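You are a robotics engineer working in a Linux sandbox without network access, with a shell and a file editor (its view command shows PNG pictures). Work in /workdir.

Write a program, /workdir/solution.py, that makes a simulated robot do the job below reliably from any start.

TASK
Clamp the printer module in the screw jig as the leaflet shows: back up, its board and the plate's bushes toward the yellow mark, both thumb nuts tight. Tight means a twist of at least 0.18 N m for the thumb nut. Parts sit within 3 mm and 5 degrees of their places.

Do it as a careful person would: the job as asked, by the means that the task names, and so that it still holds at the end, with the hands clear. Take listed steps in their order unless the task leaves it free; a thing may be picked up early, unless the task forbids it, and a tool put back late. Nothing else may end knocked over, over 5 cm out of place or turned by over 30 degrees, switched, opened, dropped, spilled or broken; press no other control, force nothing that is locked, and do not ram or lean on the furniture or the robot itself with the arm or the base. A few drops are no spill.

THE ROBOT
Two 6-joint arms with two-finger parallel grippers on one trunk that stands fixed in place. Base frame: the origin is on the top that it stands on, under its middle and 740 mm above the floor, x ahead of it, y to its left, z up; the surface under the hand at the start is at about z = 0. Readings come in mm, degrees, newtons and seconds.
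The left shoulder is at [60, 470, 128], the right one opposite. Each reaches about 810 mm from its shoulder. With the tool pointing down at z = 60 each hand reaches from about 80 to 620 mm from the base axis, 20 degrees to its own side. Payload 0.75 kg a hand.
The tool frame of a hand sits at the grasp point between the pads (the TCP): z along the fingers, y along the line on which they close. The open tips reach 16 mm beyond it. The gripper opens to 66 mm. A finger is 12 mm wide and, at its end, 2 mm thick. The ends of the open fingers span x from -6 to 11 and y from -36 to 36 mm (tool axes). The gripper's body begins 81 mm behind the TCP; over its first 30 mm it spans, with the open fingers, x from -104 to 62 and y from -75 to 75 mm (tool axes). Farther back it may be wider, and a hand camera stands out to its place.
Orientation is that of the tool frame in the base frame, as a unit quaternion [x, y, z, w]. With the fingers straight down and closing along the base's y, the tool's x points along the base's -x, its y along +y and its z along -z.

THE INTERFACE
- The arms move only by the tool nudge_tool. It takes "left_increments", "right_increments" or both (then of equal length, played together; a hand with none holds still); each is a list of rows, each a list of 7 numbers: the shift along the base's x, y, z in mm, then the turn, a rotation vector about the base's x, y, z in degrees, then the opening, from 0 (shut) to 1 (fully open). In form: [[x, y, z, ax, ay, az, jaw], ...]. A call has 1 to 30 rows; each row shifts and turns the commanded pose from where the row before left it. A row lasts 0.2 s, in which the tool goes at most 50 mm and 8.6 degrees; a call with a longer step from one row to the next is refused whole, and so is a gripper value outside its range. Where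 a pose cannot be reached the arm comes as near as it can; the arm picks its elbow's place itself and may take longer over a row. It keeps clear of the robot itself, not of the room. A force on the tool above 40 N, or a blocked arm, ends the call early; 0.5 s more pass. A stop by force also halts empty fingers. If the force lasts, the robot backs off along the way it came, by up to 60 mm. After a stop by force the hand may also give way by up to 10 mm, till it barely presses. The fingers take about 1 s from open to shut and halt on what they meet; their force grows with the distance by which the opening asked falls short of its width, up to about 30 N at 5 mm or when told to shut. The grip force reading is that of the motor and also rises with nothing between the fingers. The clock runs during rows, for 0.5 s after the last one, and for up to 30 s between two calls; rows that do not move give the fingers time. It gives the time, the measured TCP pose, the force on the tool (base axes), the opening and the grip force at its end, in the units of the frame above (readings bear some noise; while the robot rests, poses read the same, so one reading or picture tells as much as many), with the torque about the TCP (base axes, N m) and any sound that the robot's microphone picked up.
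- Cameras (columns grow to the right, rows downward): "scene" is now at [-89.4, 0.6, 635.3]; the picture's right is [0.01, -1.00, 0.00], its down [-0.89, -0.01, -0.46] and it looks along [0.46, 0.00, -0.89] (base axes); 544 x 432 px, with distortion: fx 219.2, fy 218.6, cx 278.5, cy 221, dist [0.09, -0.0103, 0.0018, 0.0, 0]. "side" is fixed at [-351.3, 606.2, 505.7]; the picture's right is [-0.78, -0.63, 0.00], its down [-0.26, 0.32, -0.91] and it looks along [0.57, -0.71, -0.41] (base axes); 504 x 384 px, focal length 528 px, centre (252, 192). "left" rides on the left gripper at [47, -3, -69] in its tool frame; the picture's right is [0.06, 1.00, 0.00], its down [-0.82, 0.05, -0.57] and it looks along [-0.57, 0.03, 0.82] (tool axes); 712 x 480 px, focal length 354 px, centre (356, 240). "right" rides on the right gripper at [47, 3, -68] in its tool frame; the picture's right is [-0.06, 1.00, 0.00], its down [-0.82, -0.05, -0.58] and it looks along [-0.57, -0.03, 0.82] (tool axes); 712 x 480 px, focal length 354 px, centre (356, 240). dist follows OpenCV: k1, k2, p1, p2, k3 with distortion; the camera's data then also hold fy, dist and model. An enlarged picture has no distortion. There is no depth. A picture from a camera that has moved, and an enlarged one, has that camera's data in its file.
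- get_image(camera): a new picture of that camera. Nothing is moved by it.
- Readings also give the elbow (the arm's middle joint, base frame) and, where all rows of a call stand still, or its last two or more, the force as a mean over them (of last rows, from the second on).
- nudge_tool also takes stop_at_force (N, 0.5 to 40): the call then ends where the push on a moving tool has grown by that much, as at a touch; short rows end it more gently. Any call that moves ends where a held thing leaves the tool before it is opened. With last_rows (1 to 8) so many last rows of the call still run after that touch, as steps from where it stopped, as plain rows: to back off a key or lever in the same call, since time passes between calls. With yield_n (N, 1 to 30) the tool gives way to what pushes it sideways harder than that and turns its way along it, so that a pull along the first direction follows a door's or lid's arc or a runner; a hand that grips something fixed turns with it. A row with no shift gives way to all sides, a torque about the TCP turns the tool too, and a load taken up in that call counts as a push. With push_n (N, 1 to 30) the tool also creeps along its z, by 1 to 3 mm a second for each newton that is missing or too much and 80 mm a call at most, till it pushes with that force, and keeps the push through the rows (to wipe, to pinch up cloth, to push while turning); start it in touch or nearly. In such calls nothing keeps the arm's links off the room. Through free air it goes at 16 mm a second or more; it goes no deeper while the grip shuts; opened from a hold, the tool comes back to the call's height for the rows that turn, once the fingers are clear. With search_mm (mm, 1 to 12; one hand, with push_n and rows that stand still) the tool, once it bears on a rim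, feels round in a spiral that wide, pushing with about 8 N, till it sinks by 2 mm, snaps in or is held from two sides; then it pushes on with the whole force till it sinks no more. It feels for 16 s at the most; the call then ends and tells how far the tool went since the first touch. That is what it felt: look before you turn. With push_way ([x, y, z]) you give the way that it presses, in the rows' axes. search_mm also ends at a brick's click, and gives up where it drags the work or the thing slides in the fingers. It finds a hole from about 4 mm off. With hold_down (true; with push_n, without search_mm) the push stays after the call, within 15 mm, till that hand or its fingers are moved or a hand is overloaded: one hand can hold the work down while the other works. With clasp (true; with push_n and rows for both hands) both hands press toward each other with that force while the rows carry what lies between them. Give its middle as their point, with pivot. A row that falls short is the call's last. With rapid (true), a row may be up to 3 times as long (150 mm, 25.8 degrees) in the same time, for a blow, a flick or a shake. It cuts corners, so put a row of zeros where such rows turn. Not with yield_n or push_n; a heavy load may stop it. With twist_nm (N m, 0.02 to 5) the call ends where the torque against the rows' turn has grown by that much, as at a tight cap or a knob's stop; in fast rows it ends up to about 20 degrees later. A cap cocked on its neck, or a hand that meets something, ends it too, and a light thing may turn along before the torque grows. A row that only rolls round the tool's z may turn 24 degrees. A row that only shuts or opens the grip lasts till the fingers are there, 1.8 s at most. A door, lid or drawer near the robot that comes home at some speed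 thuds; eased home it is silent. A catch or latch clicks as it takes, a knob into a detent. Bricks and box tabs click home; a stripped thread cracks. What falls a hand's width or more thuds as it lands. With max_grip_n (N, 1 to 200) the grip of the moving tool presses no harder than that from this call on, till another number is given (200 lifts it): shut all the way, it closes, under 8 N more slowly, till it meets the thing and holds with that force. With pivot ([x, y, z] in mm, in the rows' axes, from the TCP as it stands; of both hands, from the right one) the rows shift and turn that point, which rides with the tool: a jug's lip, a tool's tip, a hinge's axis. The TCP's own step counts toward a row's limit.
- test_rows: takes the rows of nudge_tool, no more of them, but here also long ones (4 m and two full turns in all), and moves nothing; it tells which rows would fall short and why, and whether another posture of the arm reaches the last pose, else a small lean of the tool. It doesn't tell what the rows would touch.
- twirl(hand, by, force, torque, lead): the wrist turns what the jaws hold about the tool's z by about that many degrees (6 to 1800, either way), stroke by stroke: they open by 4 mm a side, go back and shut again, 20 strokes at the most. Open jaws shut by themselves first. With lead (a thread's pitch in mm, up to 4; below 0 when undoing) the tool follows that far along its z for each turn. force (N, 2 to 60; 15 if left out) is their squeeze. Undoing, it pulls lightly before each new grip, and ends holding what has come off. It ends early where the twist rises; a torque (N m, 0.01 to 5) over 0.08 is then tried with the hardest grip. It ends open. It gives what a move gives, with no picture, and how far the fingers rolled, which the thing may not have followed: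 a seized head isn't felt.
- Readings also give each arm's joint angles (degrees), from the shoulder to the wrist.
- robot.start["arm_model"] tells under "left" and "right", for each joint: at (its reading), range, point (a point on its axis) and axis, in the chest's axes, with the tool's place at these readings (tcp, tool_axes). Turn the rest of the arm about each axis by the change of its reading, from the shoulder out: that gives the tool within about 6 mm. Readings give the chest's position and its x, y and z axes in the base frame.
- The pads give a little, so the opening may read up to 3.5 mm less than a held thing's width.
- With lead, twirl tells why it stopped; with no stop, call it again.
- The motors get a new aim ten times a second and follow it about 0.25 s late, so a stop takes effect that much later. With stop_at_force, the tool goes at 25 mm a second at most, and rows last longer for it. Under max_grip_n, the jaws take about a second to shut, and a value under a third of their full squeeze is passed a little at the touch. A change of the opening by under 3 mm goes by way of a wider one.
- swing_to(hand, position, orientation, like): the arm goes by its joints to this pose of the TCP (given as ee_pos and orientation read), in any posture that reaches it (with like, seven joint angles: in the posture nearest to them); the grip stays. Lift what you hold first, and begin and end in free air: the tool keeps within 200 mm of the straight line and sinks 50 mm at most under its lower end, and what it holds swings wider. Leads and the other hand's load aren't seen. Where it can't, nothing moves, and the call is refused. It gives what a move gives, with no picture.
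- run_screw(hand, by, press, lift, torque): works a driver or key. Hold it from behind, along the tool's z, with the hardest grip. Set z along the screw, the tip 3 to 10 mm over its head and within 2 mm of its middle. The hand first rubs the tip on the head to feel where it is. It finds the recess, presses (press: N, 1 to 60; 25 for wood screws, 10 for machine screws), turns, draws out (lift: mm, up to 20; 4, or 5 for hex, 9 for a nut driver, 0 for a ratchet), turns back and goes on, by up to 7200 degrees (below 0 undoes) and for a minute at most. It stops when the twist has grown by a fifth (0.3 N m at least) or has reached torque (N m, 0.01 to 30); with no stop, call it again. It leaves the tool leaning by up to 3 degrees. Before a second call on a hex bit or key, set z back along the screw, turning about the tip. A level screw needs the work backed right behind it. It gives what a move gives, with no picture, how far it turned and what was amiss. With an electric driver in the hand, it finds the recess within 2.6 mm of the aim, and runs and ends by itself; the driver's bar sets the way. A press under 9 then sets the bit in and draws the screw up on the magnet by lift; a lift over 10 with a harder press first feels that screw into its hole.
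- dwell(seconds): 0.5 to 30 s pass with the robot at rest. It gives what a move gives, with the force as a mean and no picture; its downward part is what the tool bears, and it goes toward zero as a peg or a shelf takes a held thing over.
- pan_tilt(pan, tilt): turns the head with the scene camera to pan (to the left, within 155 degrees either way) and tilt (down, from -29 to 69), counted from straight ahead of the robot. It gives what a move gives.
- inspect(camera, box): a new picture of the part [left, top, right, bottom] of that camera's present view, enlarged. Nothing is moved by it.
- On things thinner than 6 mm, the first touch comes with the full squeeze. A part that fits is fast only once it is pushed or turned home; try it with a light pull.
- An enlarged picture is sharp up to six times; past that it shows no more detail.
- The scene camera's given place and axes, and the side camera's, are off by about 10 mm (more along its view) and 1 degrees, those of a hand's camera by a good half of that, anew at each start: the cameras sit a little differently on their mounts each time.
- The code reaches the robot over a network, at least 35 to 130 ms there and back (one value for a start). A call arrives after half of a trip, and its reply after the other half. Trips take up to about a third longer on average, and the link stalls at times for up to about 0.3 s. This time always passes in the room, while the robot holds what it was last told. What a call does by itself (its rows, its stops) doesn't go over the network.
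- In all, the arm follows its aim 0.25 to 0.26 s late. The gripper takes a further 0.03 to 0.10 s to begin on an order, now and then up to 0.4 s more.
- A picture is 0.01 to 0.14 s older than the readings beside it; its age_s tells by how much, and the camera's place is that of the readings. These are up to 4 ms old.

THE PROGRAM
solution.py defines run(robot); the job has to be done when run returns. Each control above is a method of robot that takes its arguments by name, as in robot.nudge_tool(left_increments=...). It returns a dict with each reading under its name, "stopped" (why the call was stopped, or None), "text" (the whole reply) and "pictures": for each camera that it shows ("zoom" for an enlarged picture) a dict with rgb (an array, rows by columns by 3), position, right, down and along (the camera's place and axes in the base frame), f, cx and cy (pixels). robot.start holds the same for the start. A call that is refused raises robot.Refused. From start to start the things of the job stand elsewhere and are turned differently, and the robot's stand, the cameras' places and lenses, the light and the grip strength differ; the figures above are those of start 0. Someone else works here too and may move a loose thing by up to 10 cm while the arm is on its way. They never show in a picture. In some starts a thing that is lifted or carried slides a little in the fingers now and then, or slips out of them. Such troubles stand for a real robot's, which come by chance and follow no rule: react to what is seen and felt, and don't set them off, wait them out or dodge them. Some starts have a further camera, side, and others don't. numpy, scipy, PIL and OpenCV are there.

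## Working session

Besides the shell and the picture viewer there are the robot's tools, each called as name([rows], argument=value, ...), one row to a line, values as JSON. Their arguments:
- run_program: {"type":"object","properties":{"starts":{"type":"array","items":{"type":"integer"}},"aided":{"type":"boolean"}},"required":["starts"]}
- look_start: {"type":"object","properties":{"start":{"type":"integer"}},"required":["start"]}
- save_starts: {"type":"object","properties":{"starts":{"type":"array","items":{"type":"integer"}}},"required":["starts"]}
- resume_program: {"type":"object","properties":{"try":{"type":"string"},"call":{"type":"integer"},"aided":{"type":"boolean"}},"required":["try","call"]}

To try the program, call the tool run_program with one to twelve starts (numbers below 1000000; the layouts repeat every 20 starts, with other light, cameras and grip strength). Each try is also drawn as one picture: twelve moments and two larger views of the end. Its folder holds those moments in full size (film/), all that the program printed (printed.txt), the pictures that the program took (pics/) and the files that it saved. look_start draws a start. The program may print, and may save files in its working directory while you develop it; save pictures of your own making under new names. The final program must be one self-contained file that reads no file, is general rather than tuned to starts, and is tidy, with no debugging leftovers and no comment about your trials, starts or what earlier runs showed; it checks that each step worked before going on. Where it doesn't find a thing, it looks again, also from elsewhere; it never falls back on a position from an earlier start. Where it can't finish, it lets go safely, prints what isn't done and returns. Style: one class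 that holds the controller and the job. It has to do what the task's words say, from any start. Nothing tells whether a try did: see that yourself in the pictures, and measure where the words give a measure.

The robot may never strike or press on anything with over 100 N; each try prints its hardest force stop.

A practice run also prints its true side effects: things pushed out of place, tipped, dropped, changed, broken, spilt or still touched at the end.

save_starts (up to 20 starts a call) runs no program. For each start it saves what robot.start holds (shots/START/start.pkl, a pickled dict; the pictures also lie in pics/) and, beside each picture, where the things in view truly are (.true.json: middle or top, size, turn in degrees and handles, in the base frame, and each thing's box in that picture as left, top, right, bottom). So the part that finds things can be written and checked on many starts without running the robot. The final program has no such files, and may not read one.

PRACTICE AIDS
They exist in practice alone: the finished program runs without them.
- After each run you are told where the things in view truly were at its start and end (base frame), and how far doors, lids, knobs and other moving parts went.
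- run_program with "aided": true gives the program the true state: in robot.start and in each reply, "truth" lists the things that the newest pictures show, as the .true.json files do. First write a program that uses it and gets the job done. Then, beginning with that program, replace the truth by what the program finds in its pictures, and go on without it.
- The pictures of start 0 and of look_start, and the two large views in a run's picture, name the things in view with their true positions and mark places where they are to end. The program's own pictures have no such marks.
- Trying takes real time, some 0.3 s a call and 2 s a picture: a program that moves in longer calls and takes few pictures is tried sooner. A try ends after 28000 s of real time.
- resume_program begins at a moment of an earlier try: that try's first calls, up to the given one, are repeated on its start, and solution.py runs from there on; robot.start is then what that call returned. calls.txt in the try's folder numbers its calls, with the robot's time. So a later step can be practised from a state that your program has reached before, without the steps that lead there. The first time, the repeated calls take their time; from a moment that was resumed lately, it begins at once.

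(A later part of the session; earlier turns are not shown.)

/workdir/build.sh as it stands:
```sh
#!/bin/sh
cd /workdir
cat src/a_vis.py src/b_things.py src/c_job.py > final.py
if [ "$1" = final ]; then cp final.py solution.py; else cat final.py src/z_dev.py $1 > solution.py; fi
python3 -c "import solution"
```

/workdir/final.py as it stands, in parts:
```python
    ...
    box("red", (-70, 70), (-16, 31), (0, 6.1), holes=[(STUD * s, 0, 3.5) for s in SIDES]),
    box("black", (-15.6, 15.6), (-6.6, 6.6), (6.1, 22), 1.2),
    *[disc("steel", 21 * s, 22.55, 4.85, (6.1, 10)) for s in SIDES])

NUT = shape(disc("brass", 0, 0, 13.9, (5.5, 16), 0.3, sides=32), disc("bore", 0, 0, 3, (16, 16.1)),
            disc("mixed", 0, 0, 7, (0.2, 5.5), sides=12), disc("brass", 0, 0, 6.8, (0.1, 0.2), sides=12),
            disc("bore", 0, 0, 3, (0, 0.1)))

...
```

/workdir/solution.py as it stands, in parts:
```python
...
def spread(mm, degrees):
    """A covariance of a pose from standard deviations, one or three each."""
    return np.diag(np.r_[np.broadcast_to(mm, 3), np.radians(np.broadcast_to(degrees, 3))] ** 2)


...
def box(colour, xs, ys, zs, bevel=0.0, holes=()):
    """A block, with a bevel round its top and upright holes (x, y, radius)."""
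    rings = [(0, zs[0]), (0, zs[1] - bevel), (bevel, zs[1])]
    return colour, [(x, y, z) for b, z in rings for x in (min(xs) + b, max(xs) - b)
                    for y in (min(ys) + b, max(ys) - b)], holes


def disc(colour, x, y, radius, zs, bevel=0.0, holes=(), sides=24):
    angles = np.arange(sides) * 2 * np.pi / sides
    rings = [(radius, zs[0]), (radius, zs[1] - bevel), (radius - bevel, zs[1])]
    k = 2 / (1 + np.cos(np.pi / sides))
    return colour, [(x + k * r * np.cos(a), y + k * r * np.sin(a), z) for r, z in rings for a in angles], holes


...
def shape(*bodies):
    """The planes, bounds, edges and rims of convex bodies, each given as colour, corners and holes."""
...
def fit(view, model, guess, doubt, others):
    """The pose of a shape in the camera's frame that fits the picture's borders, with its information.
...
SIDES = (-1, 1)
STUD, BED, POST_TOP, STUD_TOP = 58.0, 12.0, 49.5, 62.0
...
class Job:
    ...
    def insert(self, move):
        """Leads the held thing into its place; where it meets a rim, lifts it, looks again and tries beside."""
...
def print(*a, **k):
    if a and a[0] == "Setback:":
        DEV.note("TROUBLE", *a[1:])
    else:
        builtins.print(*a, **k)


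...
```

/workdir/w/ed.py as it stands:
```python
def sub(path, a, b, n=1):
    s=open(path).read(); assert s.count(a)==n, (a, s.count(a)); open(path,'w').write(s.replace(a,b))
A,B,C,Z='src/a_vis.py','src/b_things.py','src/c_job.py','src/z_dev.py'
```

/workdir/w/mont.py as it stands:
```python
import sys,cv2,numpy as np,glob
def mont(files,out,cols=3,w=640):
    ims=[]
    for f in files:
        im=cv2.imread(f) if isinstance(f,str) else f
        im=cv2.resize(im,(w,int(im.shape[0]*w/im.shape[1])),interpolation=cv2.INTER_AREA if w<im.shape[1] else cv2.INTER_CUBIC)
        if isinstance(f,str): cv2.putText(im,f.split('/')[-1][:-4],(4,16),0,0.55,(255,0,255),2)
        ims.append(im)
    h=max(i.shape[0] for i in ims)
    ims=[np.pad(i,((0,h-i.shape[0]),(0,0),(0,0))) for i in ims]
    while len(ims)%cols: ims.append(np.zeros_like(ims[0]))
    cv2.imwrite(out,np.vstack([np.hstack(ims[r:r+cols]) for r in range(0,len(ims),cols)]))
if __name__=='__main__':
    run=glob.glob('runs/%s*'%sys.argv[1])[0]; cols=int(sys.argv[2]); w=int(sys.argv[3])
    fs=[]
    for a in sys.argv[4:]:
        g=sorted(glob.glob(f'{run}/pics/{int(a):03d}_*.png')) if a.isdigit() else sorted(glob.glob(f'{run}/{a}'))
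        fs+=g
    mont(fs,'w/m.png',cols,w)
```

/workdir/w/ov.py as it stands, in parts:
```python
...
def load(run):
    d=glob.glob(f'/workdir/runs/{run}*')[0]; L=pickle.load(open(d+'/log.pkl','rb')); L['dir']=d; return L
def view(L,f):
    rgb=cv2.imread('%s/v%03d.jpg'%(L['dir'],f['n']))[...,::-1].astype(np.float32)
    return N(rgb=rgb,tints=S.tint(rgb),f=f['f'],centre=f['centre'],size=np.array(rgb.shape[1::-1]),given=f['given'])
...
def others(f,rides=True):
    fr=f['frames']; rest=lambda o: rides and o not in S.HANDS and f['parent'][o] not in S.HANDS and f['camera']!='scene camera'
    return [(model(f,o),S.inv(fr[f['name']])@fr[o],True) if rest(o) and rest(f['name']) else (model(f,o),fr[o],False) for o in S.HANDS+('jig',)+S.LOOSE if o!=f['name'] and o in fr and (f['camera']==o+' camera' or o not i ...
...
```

View /workdir/w/m.png

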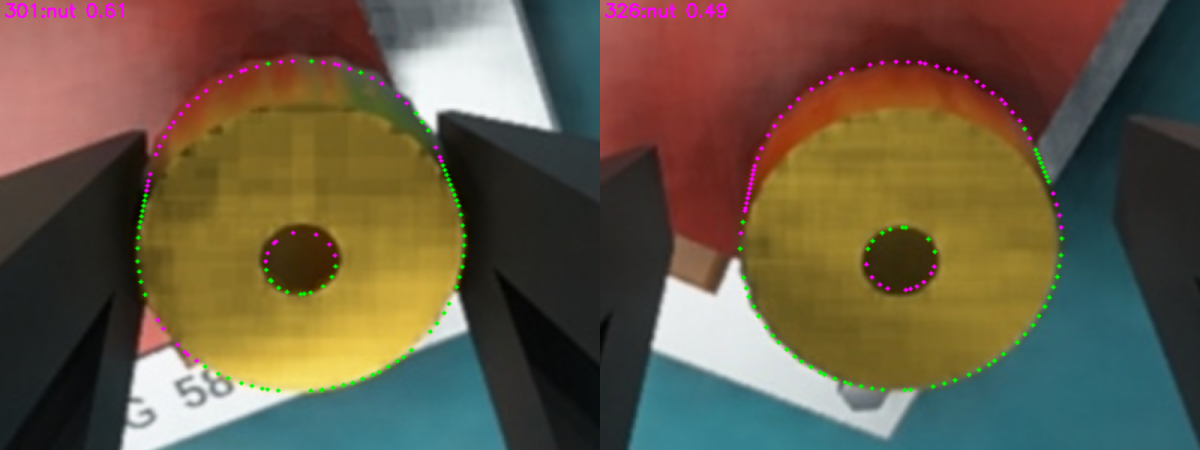

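```bash
cd /workdir && cat > w/sup.py <<'E'
import sys,pickle,glob,re,collections; sys.path.insert(0,'.')
import solution as S, numpy as np
np.set_printoptions(precision=2,suppress=True,linewidth=200)
R=collections.defaultdict(list)
for d in sorted(sum([glob.glob(f'runs/{r}_start*') for r in sys.argv[1:]],[])):
    F=pickle.load(open(d+'/log.pkl','rb'))['fits']; best={}
    for f in F:
        if f['camera']=='scene camera': continue
        p=f['parent'].get(f['name']); state='held' if p in S.HANDS else 'on jig' if p=='jig' else 'table'
        k=(f['n'],f['name'],state); best[k]=max(best.get(k,(0,0)),(f['seen'].support,f['seen'].count))
    for (n,name,state),(s,c) in best.items():
        if c>=16: R[name.split()[0],state].append((round(float(s),2),d[5:],n))
for k in sorted(R):
    s=np.array([r[0] for r in R[k]]); print(k,len(s),np.percentile(s,[1,5,25,50]),[r for r in sorted(R[k])][:7] if k[1]!='on jig' and k[0]!='jig' else '')
E
python3 w/sup.py 022 026 027 032
```

```text
('jig', 'table') 1782 [0.67 0.77 0.9  0.95] 
('left', 'table') 96 [0.62 0.8  0.91 0.94] [(0.61, '026_start119', 13), (0.62, '027_start119', 13), (0.68, '022_start119', 13), (0.76, '032_start319', 15), (0.78, '032_start139', 13), (0.8, '022_start114', 15), (0.8, '026_start114', 15)]
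('module', 'held') 287 [0.8  0.88 0.92 0.94] [(0.76, '022_start114', 110), (0.79, '022_start114', 98), (0.8, '022_start114', 103), (0.8, '022_start114', 105), (0.8, '022_start114', 108), (0.85, '032_start344', 98), (0.86, '026_start160', 100)]
('module', 'on jig') 75 [0.83 0.87 0.91 0.93] 
('module', 'table') 154 [0.81 0.9  0.95 0.96] [(0.08, '027_start119', 85), (0.75, '022_start114', 165), (0.87, '022_start114', 169), (0.89, '022_start114', 92), (0.89, '022_start114', 167), (0.89, '032_start139', 122), (0.9, '022_start100', 77)]
('nest', 'held') 269 [0.76 0.8  0.85 0.89] [(0.73, '022_start103', 120), (0.73, '026_start29', 72), (0.75, '022_start103', 116), (0.76, '027_start162', 112), (0.78, '022_start103', 112), (0.78, '026_start29', 74), (0.78, '027_start174', 40)]
('nest', 'on jig') 47 [0.84 0.92 0.95 0.97] 
('nest', 'table') 176 [0.78 0.92 0.94 0.96] [(0.14, '027_start170', 26), (0.44, '022_start103', 26), (0.89, '026_start174', 28), (0.9, '022_start136', 174), (0.91, '022_start138', 48), (0.91, '026_start117', 26), (0.91, '027_start174', 28)]
('nut', 'held') 482 [0.58 0.61 0.68 0.74] [(0.54, '022_start157', 411), (0.56, '022_start157', 328), (0.57, '022_start138', 345), (0.57, '032_start326', 297), (0.58, '022_start126', 278), (0.58, '022_start138', 340), (0.58, '022_start138', 349)]
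('nut', 'on jig') 654 [0.49 0.53 0.61 0.66] 
('nut', 'table') 350 [0.41 0.66 0.91 0.94] [(0.32, '022_start157', 389), (0.35, '022_start157', 272), (0.4, '022_start117', 378), (0.41, '022_start157', 342), (0.42, '022_start117', 388), (0.42, '022_start157', 433), (0.43, '022_start117', 358)]
('plate', 'held') 267 [0.63 0.66 0.74 0.79] [(0.59, '022_start117', 179), (0.6, '032_start140', 158), (0.62, '026_start163', 118), (0.63, '022_start114', 222), (0.63, '032_start140', 163), (0.63, '032_start140', 165), (0.64, '022_start114', 224)]
('plate', 'on jig') 1073 [0.37 0.48 0.67 0.78] 
('plate', 'table') 174 [0.55 0.79 0.85 0.89] [(0.07, '032_start127', 107), (0.11, '027_start174', 114), (0.71, '027_start172', 110), (0.72, '022_start117', 173), (0.72, '027_start174', 157), (0.72, '032_start326', 107), (0.75, '027_start172', 108)]
('right', 'table') 96 [0.77 0.79 0.87 0.91] [(0.71, '026_start163', 19), (0.77, '022_start119', 19), (0.77, '026_start119', 19), (0.78, '027_start119', 19), (0.79, '027_start164', 21), (0.79, '027_start173', 19), (0.79, '032_start139', 19)]
```

```bash
cd /workdir && cat > w/nb.py <<'E'
import sys,glob,os; os.environ['OMP_NUM_THREADS']=os.environ['OPENBLAS_NUM_THREADS']='1'
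sys.path.insert(0,'w'); sys.path.insert(0,'.')
from ov import *
from solution import disc,shape
from multiprocessing import Pool
cv2.setNumThreads(1); np.set_printoptions(precision=2,suppress=True,linewidth=200)
def nut(r,R=13.9,z0=5.5,bev=0.3):
    return shape(disc("brass", 0, 0, R, (z0, 16), bev, sides=32), disc("bore", 0, 0, r, (16, 16.1)),
            disc("mixed", 0, 0, 7, (0.2, z0), sides=12), disc("brass", 0, 0, 6.8, (0.1, 0.2), sides=12),
            disc("bore", 0, 0, r, (0, 0.1)))
V=eval(sys.argv[1]); M=[nut(*v) for v in V]
def one(d):
    L=pickle.load(open(d+'/log.pkl','rb')); L['dir']=d; out=[]; last=None
    for f in L['fits']:
        if f['name'].startswith('nut') and f['camera']!='scene camera' and f['parent'][f['name']]!='jig' and f['n']!=last:
            last=f['n']; v=view(L,f); o=others(f)
            out.append((f['parent'][f['name']] is not None,[S.fit(v,m,f['guess'],f['doubt']+S.spread(.6,.5),o).support for m in M],d[5:],f['n']))
    return out
with Pool(2) as p: R=sum(p.map(one,sorted(glob.glob('runs/032*')+glob.glob('runs/027*'))),[])
for held in (True,False):
    s=np.array([r[1] for r in R if r[0]==held]); print('held' if held else 'table',len(s))
    for v,c in zip(V,s.T): print(v,np.percentile(c,[0,1,5,25,50]),c.mean().round(3))
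print(sorted([(round(r[1][0],2),r[2],r[3]) for r in R if r[0]])[:12])
E
time python3 w/nb.py "[(3.0,),(3.15,),(3.3,),(3.45,),(3.2,14.0),(3.2,13.9,6.0)]"
```

```text
held 237
(3.0,) [0.45 0.55 0.6  0.68 0.74] 0.744
(3.15,) [0.47 0.64 0.72 0.79 0.83] 0.834
(3.3,) [0.45 0.76 0.78 0.82 0.86] 0.858
(3.45,) [0.39 0.69 0.74 0.81 0.86] 0.849
(3.2, 14.0) [0.43 0.69 0.73 0.79 0.84] 0.84
(3.2, 13.9, 6.0) [0.49 0.67 0.75 0.8  0.83] 0.84
table 168
(3.0,) [0.7  0.74 0.82 0.91 0.95] 0.929
(3.15,) [0.67 0.75 0.83 0.91 0.95] 0.936
(3.3,) [0.64 0.75 0.83 0.92 0.95] 0.939
(3.45,) [0.67 0.76 0.84 0.92 0.95] 0.939
(3.2, 14.0) [0.56 0.77 0.83 0.91 0.95] 0.93
(3.2, 13.9, 6.0) [0.61 0.78 0.84 0.92 0.95] 0.938
[(np.float64(0.45), '027_start161', 330), (np.float64(0.54), '032_start326', 297), (np.float64(0.55), '027_start169', 170), (np.float64(0.55), '027_start172', 253), (np.float64(0.55), '032_start326', 301), (np.float64(0.57), '027_start169', 172), (np.float64(0.58), '027_start119', 209), (np.float64(0.58), '032_start330', 301), (np.float64(0.58), '032_start351', 181), (np.float64(0.6), '027_start167', 205), (np.float64(0.6), '027_start167', 209), (np.float64(0.6), '027_start171', 211)]
real	1m34.702s
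user	2m49.699s
sys	0m0.547s
```

```bash
cd /workdir && python3 - <<'E'
import sys; sys.path.insert(0,'w')
from ed import *
sub(A.replace('a_vis','b_things') if False else B,'disc("bore", 0, 0, 3, (16, 16.1))','disc("bore", 0, 0, 3.3, (16, 16.1))')
sub(B,'disc("bore", 0, 0, 3, (0, 0.1))','disc("bore", 0, 0, 3.3, (0, 0.1))')
E
./build.sh; python3 w/ov.py 032_start140 2 800 158:plate 165:plate; cp w/m.png w/m1.png; python3 w/ov.py 026_start163 1 800 118:plate; cp w/m.png w/m2.png;  python3 w/ov.py 032_start326 1 800 257:plate; python3 -c "
import cv2,numpy as np
a,b,c=cv2.imread('w/m1.png'),cv2.imread('w/m2.png'),cv2.imread('w/m.png'); cv2.imwrite('w/m.png',np.vstack([a,np.hstack([b[:598],c[:598]])]))"
```

```text
(no output)
```

View /workdir/w/m.png

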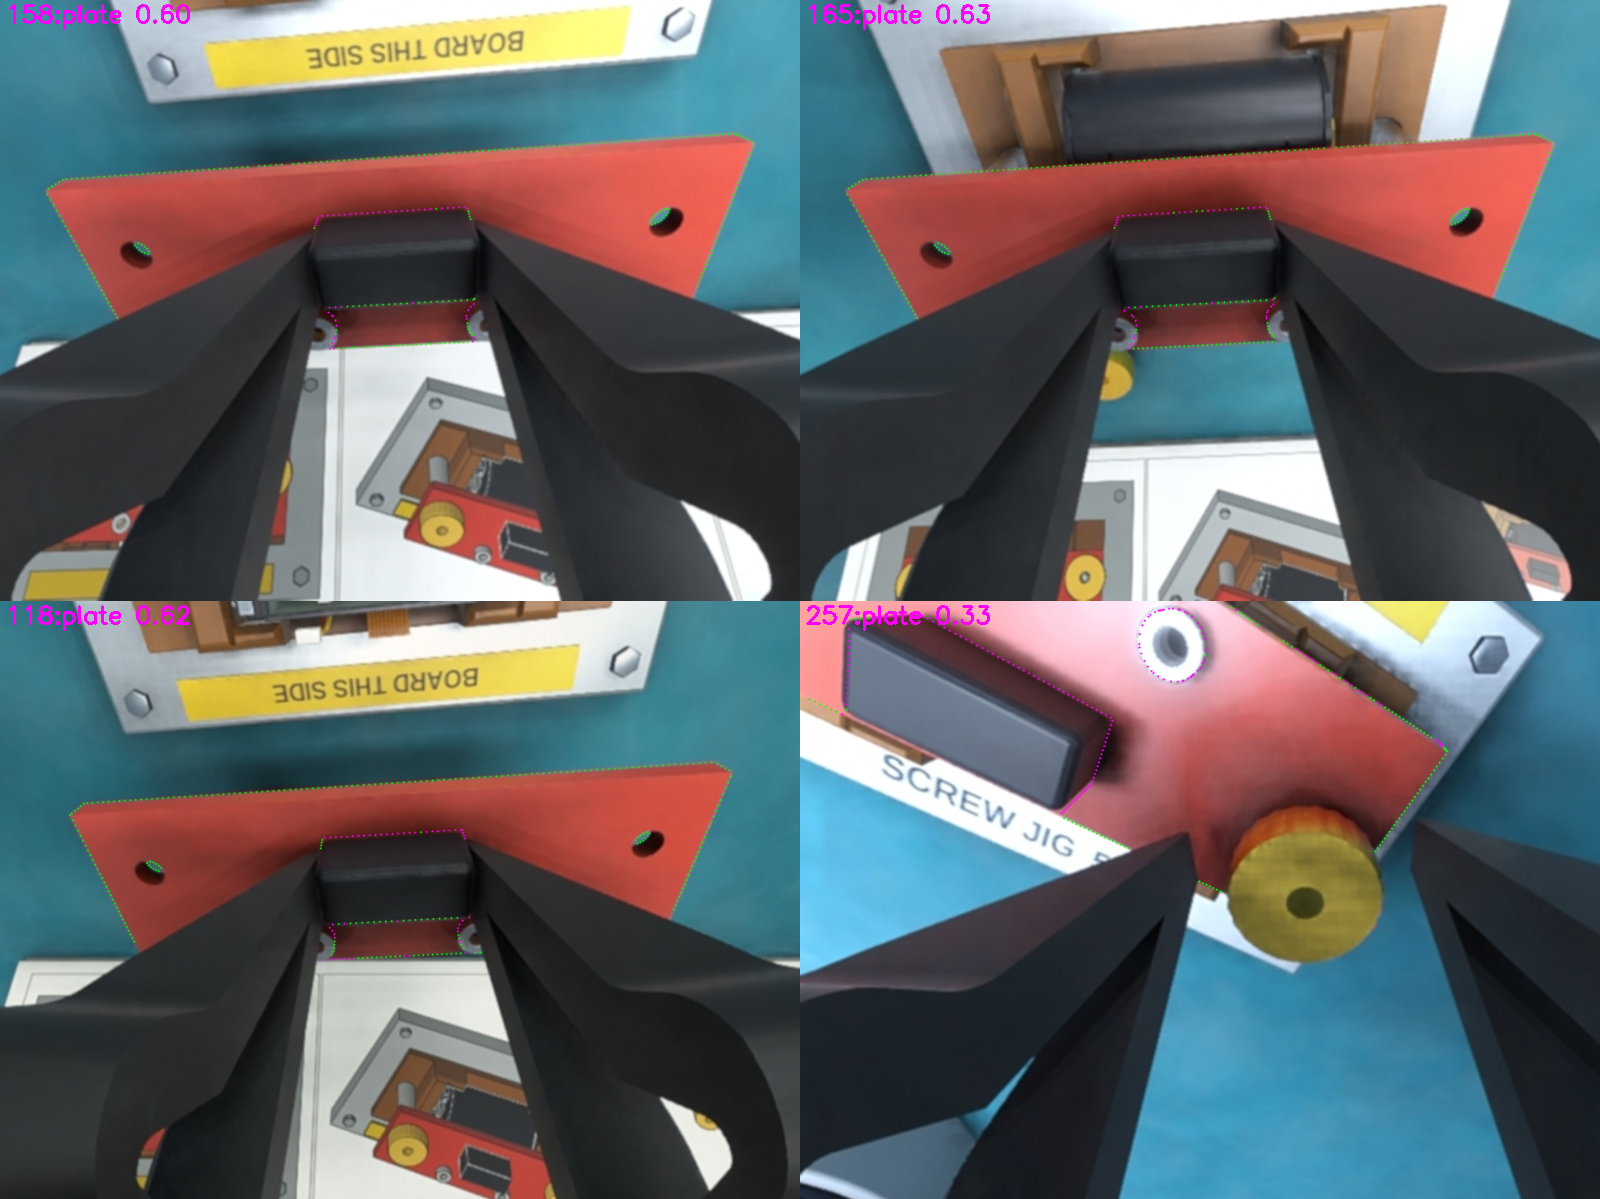

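```bash
cd /workdir && cat > w/pb.py <<'E'
import sys,glob,os; os.environ['OMP_NUM_THREADS']=os.environ['OPENBLAS_NUM_THREADS']='1'
sys.path.insert(0,'w'); sys.path.insert(0,'.')
from ov import *
from solution import disc,shape,box,SIDES,STUD
from multiprocessing import Pool
cv2.setNumThreads(1); np.set_printoptions(precision=2,suppress=True,linewidth=200)
def plate(r=4.85,side=False,foot=0,top=10,hx=15.6,hy=6.6):
    return shape(box("red", (-70, 70), (-16, 31), (0, 6.1), holes=[(STUD * s, 0, 3.5) for s in SIDES]),
    box("black", (-hx, hx), (-hy, hy), (6.1+foot, 22), 1.2),
    *([box("mixed", (-hx, hx), (-hy, hy), (6.1, 6.1+foot))] if foot else []),
    *[disc("steel", 21 * s, 22.55, r, (top-0.1 if side else 6.1, top)) for s in SIDES],
    *[disc("mixed", 21 * s, 22.55, r-0.1, (6.1,top-0.1),sides=12) for s in SIDES if side])
V=eval(sys.argv[1]); M=[plate(*v) for v in V]
def one(d):
    L=pickle.load(open(d+'/log.pkl','rb')); L['dir']=d; out=[]; best={}
    for f in L['fits']:
        if f['name']=='plate' and (f['n'] not in best or f['seen'].support>best[f['n']]['seen'].support+0.06): best[f['n']]=f
    for k,f in enumerate(best.values()):
        kind='scene' if f['camera']=='scene camera' else {None:'table','jig':'jig'}.get(f['parent']['plate'],'held')
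        if f['seen'].count<40 or kind=='jig' and k%4: continue
        v=view(L,f); o=others(f)
        out.append((kind,[S.fit(v,m,f['guess'],f['doubt']+S.spread(.6,.5),o).support for m in M],d[5:],f['n']))
    return out
with Pool(2) as p: R=sum(p.map(one,sorted(glob.glob('runs/032*')+glob.glob('runs/027*'))),[])
for kind in ('held','table','scene','jig'):
    s=np.array([r[1] for r in R if r[0]==kind]); print(kind,len(s))
    for v,c in zip(V,s.T): print('  ',v,np.percentile(c,[0,2,5,25,50]),c.mean().round(3))
E
time python3 w/pb.py "[(),(4.85,True),(4.85,True,1),(5.0,True,1),(5.15,True,1),(5.0,True,1,10,15.9,6.9),(5.0,True,1,10.3)]"
```

```text
held 120
   () [0.   0.47 0.62 0.73 0.78] 0.757
   (4.85, True) [0.02 0.53 0.67 0.81 0.87] 0.84
   (4.85, True, 1) [0.   0.61 0.73 0.85 0.89] 0.87
   (5.0, True, 1) [0.   0.58 0.77 0.88 0.92] 0.894
   (5.15, True, 1) [0.   0.58 0.77 0.87 0.93] 0.894
   (5.0, True, 1, 10, 15.9, 6.9) [0.   0.61 0.69 0.8  0.84] 0.819
   (5.0, True, 1, 10.3) [0.   0.55 0.78 0.88 0.92] 0.897
table 88
   () [0.66 0.69 0.73 0.83 0.87] 0.865
   (4.85, True) [0.54 0.74 0.77 0.91 0.95] 0.92
   (4.85, True, 1) [0.63 0.73 0.77 0.91 0.96] 0.931
   (5.0, True, 1) [0.63 0.74 0.79 0.92 0.96] 0.935
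   (5.15, True, 1) [0.6  0.75 0.78 0.91 0.96] 0.931
   (5.0, True, 1, 10, 15.9, 6.9) [0.61 0.7  0.74 0.83 0.89] 0.874
   (5.0, True, 1, 10.3) [0.62 0.73 0.79 0.91 0.95] 0.932
scene 81
   () [0.19 0.3  0.67 0.84 0.86] 0.831
   (4.85, True) [0.19 0.28 0.67 0.97 0.99] 0.942
   (4.85, True, 1) [0.18 0.31 0.67 0.97 0.99] 0.946
   (5.0, True, 1) [0.18 0.31 0.67 0.98 0.99] 0.947
   (5.15, True, 1) [0.18 0.32 0.66 0.98 1.  ] 0.948
   (5.0, True, 1, 10, 15.9, 6.9) [0.18 0.32 0.67 0.87 0.95] 0.901
   (5.0, True, 1, 10.3) [0.18 0.31 0.66 0.98 0.99] 0.948
jig 125
   () [0.28 0.34 0.47 0.6  0.75] 0.718
   (4.85, True) [0.3  0.33 0.46 0.66 0.82] 0.773
   (4.85, True, 1) [0.31 0.4  0.55 0.72 0.83] 0.8
   (5.0, True, 1) [0.33 0.41 0.53 0.73 0.83] 0.809
   (5.15, True, 1) [0.28 0.39 0.53 0.68 0.78] 0.774
   (5.0, True, 1, 10, 15.9, 6.9) [0.31 0.43 0.48 0.68 0.8 ] 0.779
   (5.0, True, 1, 10.3) [0.33 0.38 0.53 0.71 0.82] 0.798
real	2m24.021s
user	4m24.045s
sys	0m2.302s
```

```bash
cd /workdir && python3 - <<'E'
import sys; sys.path.insert(0,'w')
from ed import *
sub(B,'''    box("black", (-15.6, 15.6), (-6.6, 6.6), (6.1, 22), 1.2),
    *[disc("steel", 21 * s, 22.55, 4.85, (6.1, 10)) for s in SIDES])
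''','''    box("black", (-15.6, 15.6), (-6.6, 6.6), (7.1, 22), 1.2),
    box("mixed", (-15.6, 15.6), (-6.6, 6.6), (6.1, 7.1)),
    *[disc("steel", 21 * s, 22.55, 5, (9.9, 10)) for s in SIDES],
    *[disc("mixed", 21 * s, 22.55, 4.9, (6.1, 9.9), sides=12) for s in SIDES])
''')
E
./build.sh; python3 w/sv.py '032*' 027_start162 | cut -c1-200; for n in 326 330 305 363 319; do grep -A9 -B3 "left the tool" runs/032_start$n/notes.txt | grep -E "STOPPED|FIND|grip" | cut -c1-160; done
```

```text
027_start162 [1.   1.04 1.04] room [680, 492] leaflet [474.   6.] | jig  1.00 | nest  0.95 | module  0.94 | plate  0.87 | nut 1  0.92 | nut 2  0.98 miss 0
032_start127 [1.   1.11 1.16] room [655, 492] leaflet [531.  12.] | jig  0.99 | nest  0.99 | module  0.96 | plate  0.99 | nut 1  0.97 | nut 2  0.97 miss 0
032_start139 [1.05 1.03 1.  ] room [670, 580] leaflet [414. -72.] | jig  1.00 | nest  0.95 | module  0.97 | plate  1.00 | nut 1  0.93 | nut 2  0.97 miss 0
032_start140 [1.   1.03 1.05] room [680, 492] leaflet [420.  -6.] | jig  0.99 | nest  1.00 | module  0.93 | plate  1.00 | nut 1  0.97 | nut 2  0.92 miss 0
032_start168 [1.33 1.13 1.  ] room [680, 535] leaflet [543. -33.] | jig  1.00 | nest  0.93 | module  0.98 | plate  1.00 | nut 1  0.98 | nut 2  0.97 miss 0
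032_start305 [1.   1.03 1.14] room [680, 492] leaflet [534.  36.] | jig  0.97 | nest  0.98 | module  0.95 | plate  1.00 | nut 1  0.98 | nut 2  0.97 miss 0
032_start319 [1.03 1.   1.01] room [680, 560] leaflet [387. -51.] | jig  0.99 | nest  0.94 | module  0.97 | plate  1.00 | nut 1  0.95 | nut 2  0.95 miss 0
032_start326 [1.31 1.13 1.  ] room [680, 530] leaflet [486. -51.] | jig  1.00 | nest  0.94 | module  0.97 | plate  0.98 | nut 1  0.94 | nut 2  0.97 miss 0
032_start330 [1.24 1.04 1.  ] room [660, 492] leaflet [537.  -3.] | jig  1.00 | nest  0.97 | module  0.95 | plate  0.99 | nut 1  0.98 | nut 2  0.95 miss 0
032_start344 [1.16 1.08 1.  ] room [680, 575] leaflet [ 528. -129.] | jig  0.98 | nest  0.97 | module  0.99 | plate  1.00 | nut 1  1.00 | nut 2  0.98 miss 0
032_start351 [1.02 1.   1.03] room [600, 492] leaflet [528. -78.] | jig  1.00 | nest  0.96 | module  0.95 | plate  1.00 | nut 1  0.95 | nut 2  0.94 miss 0
032_start358 [1.04 1.03 1.  ] room [680, 492] leaflet [525.   6.] | jig  0.97 | nest  0.95 | module  0.98 | plate  1.00 | nut 1  0.95 | nut 2  0.97 miss 0
032_start363 [1.   1.02 1.02] room [680, 510] leaflet [462.  27.] | jig  1.00 | nest  0.99 | module  0.97 | plate  1.00 | nut 1  0.99 | nut 2  1.00 miss 0
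[170|243] STOPPED stopped in row 1 (right hand): the held thing left the tool; the commanded pose is now the measured one
[172|246] grip right 48 -> 47.9 0.2
[179|254] FIND nut 1 True [187.96 130.07  -0.  ] tilt 0 6 [(0.95, 179), (0.79, 179), (0.41, 179)] 2.7s true [('nut', [187.0, 127.0, 8.0], 52.0, 0), ('nut', [395
[181|254] FIND nut 2 True [ 396.95 -169.89   -0.  ] tilt 0 12 [(0.95, 181), (0.95, 180), (0.75, 181)] 7.1s true [('nut', [187.0, 127.0, 8.0], 52.0, 0), ('nut', 
[265|412] grip right 0 -> 26.6 33.1
[268|415] STOPPED stopped in row 2 (right hand): the held thing left the tool; the commanded pose is now the measured one
[270|418] grip right 48 -> 48.3 0.2
[277|426] FIND nut 1 True [ 411.69 -224.36   -0.  ] tilt 0 6 [(0.97, 277), (0.76, 277), (0.63, 277)] 4.2s true [('nut', [315.0, 68.0, 63.0], 19.0, 0), ('nut', [
[261|416] STOPPED stopped in row 1 (left hand): the held thing left the tool; the commanded pose is now the measured one
[263|418] grip left 48 -> 47.9 0.0
[270|428] FIND nut 1 True [448.55  44.74  -0.  ] tilt 0 6 [(0.95, 270), (0.76, 270), (0.64, 270)] 2.9s true [('nut', [444.0, 45.0, 8.0], -77.0, 0), ('nut', [315
[35|47] STOPPED stopped in row 6 (left hand): the held thing left the tool; the commanded pose is now the measured one
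[37|50] grip left 32 -> 31.9 0.1
[44|58] FIND nest True [127.73 158.6    0.01] tilt 0 4 [(0.99, 44), (0.99, 44), (0.99, 44)] 4.3s true [('nest', [129.0, 161.0, 11.0], 30.0, 0)]
[45|58] FIND module True [304.12 230.58   0.  ] tilt 0 4 [(0.97, 45), (0.95, 45), (0.34, 45)] 2.8s true [('module', [308.0, 234.0, 16.0], 98.0, 180)]
[46|58] FIND plate True [ 362.73 -297.66    0.01] tilt 0 4 [(0.88, 46), (0.88, 46), (0.87, 46)] 5.0s true [('plate', [371.0, -293.0, 11.0], -91.0, 0)]
[47|58] FIND nut 1 True [ 301.1  -238.37   -0.  ] tilt 0 6 [(1.0, 47), (0.75, 47), (0.53, 47)] 2.4s true [('nut', [367.0, -37.0, 8.0], 35.0, 0), ('nut', [302.0,
[148|205] STOPPED stopped in row 1 (right hand): the held thing left the tool; the commanded pose is now the measured one
[150|208] grip right 52 -> 52.3 0.0
[157|215] FIND plate True [ 360.88 -298.48    0.02] tilt 0 4 [(0.88, 157), (0.87, 157), (0.87, 157)] 5.1s true [('plate', [368.0, -296.0, 11.0], -91.0, 0)]
[158|215] FIND nut 1 True [367.65 -38.42  -0.  ] tilt 0 6 [(0.97, 158), (0.74, 158), (0.55, 158)] 3.5s true [('nut', [367.0, -37.0, 8.0], 35.0, 0), ('nut', [302
[160|215] FIND nut 2 True [ 302.75 -236.23   -0.  ] tilt 0 12 [(0.97, 160), (0.92, 159), (0.91, 159)] 6.1s true [('nut', [367.0, -37.0, 8.0], 35.0, 0), ('nut', 
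[60|91] STOPPED stopped in row 22 (left hand): the held thing left the tool; the commanded pose is now the measured one
[62|93] grip left 32 -> 31.9 0.0
[70|100] FIND nest True [171.66 120.43  17.47] tilt 27 20 [(1.0, 67), (0.99, 67), (0.99, 67)] 32.4s true [('nest', [183.0, 119.0, 25.0], 105.0, 27)]
[73|100] FIND module True [223.76 100.82   0.  ] tilt 0 12 [(0.93, 73), (0.58, 73), (0.41, 73)] 22.0s true [('module', [243.0, 102.0, 16.0], 108.0, 180)]
[74|100] FIND plate True [ 264.17 -448.6     0.  ] tilt 0 4 [(0.86, 74), (0.86, 74), (0.85, 74)] 8.4s true [('plate', [275.0, -447.0, 11.0], 82.0, 0)]
[75|100] FIND nut 1 True [299.71 -22.86  -0.  ] tilt 0 6 [(0.95, 75), (0.74, 75), (0.55, 75)] 5.7s true [('nut', [250.0, -248.0, 8.0], -54.0, 0), ('nut', [316.0
[77|100] FIND nut 2 True [ 232.58 -248.44   -0.  ] tilt 0 12 [(0.94, 77), (0.94, 76), (0.91, 76)] 14.4s true [('nut', [250.0, -248.0, 8.0], -54.0, 0), ('nut', [
```

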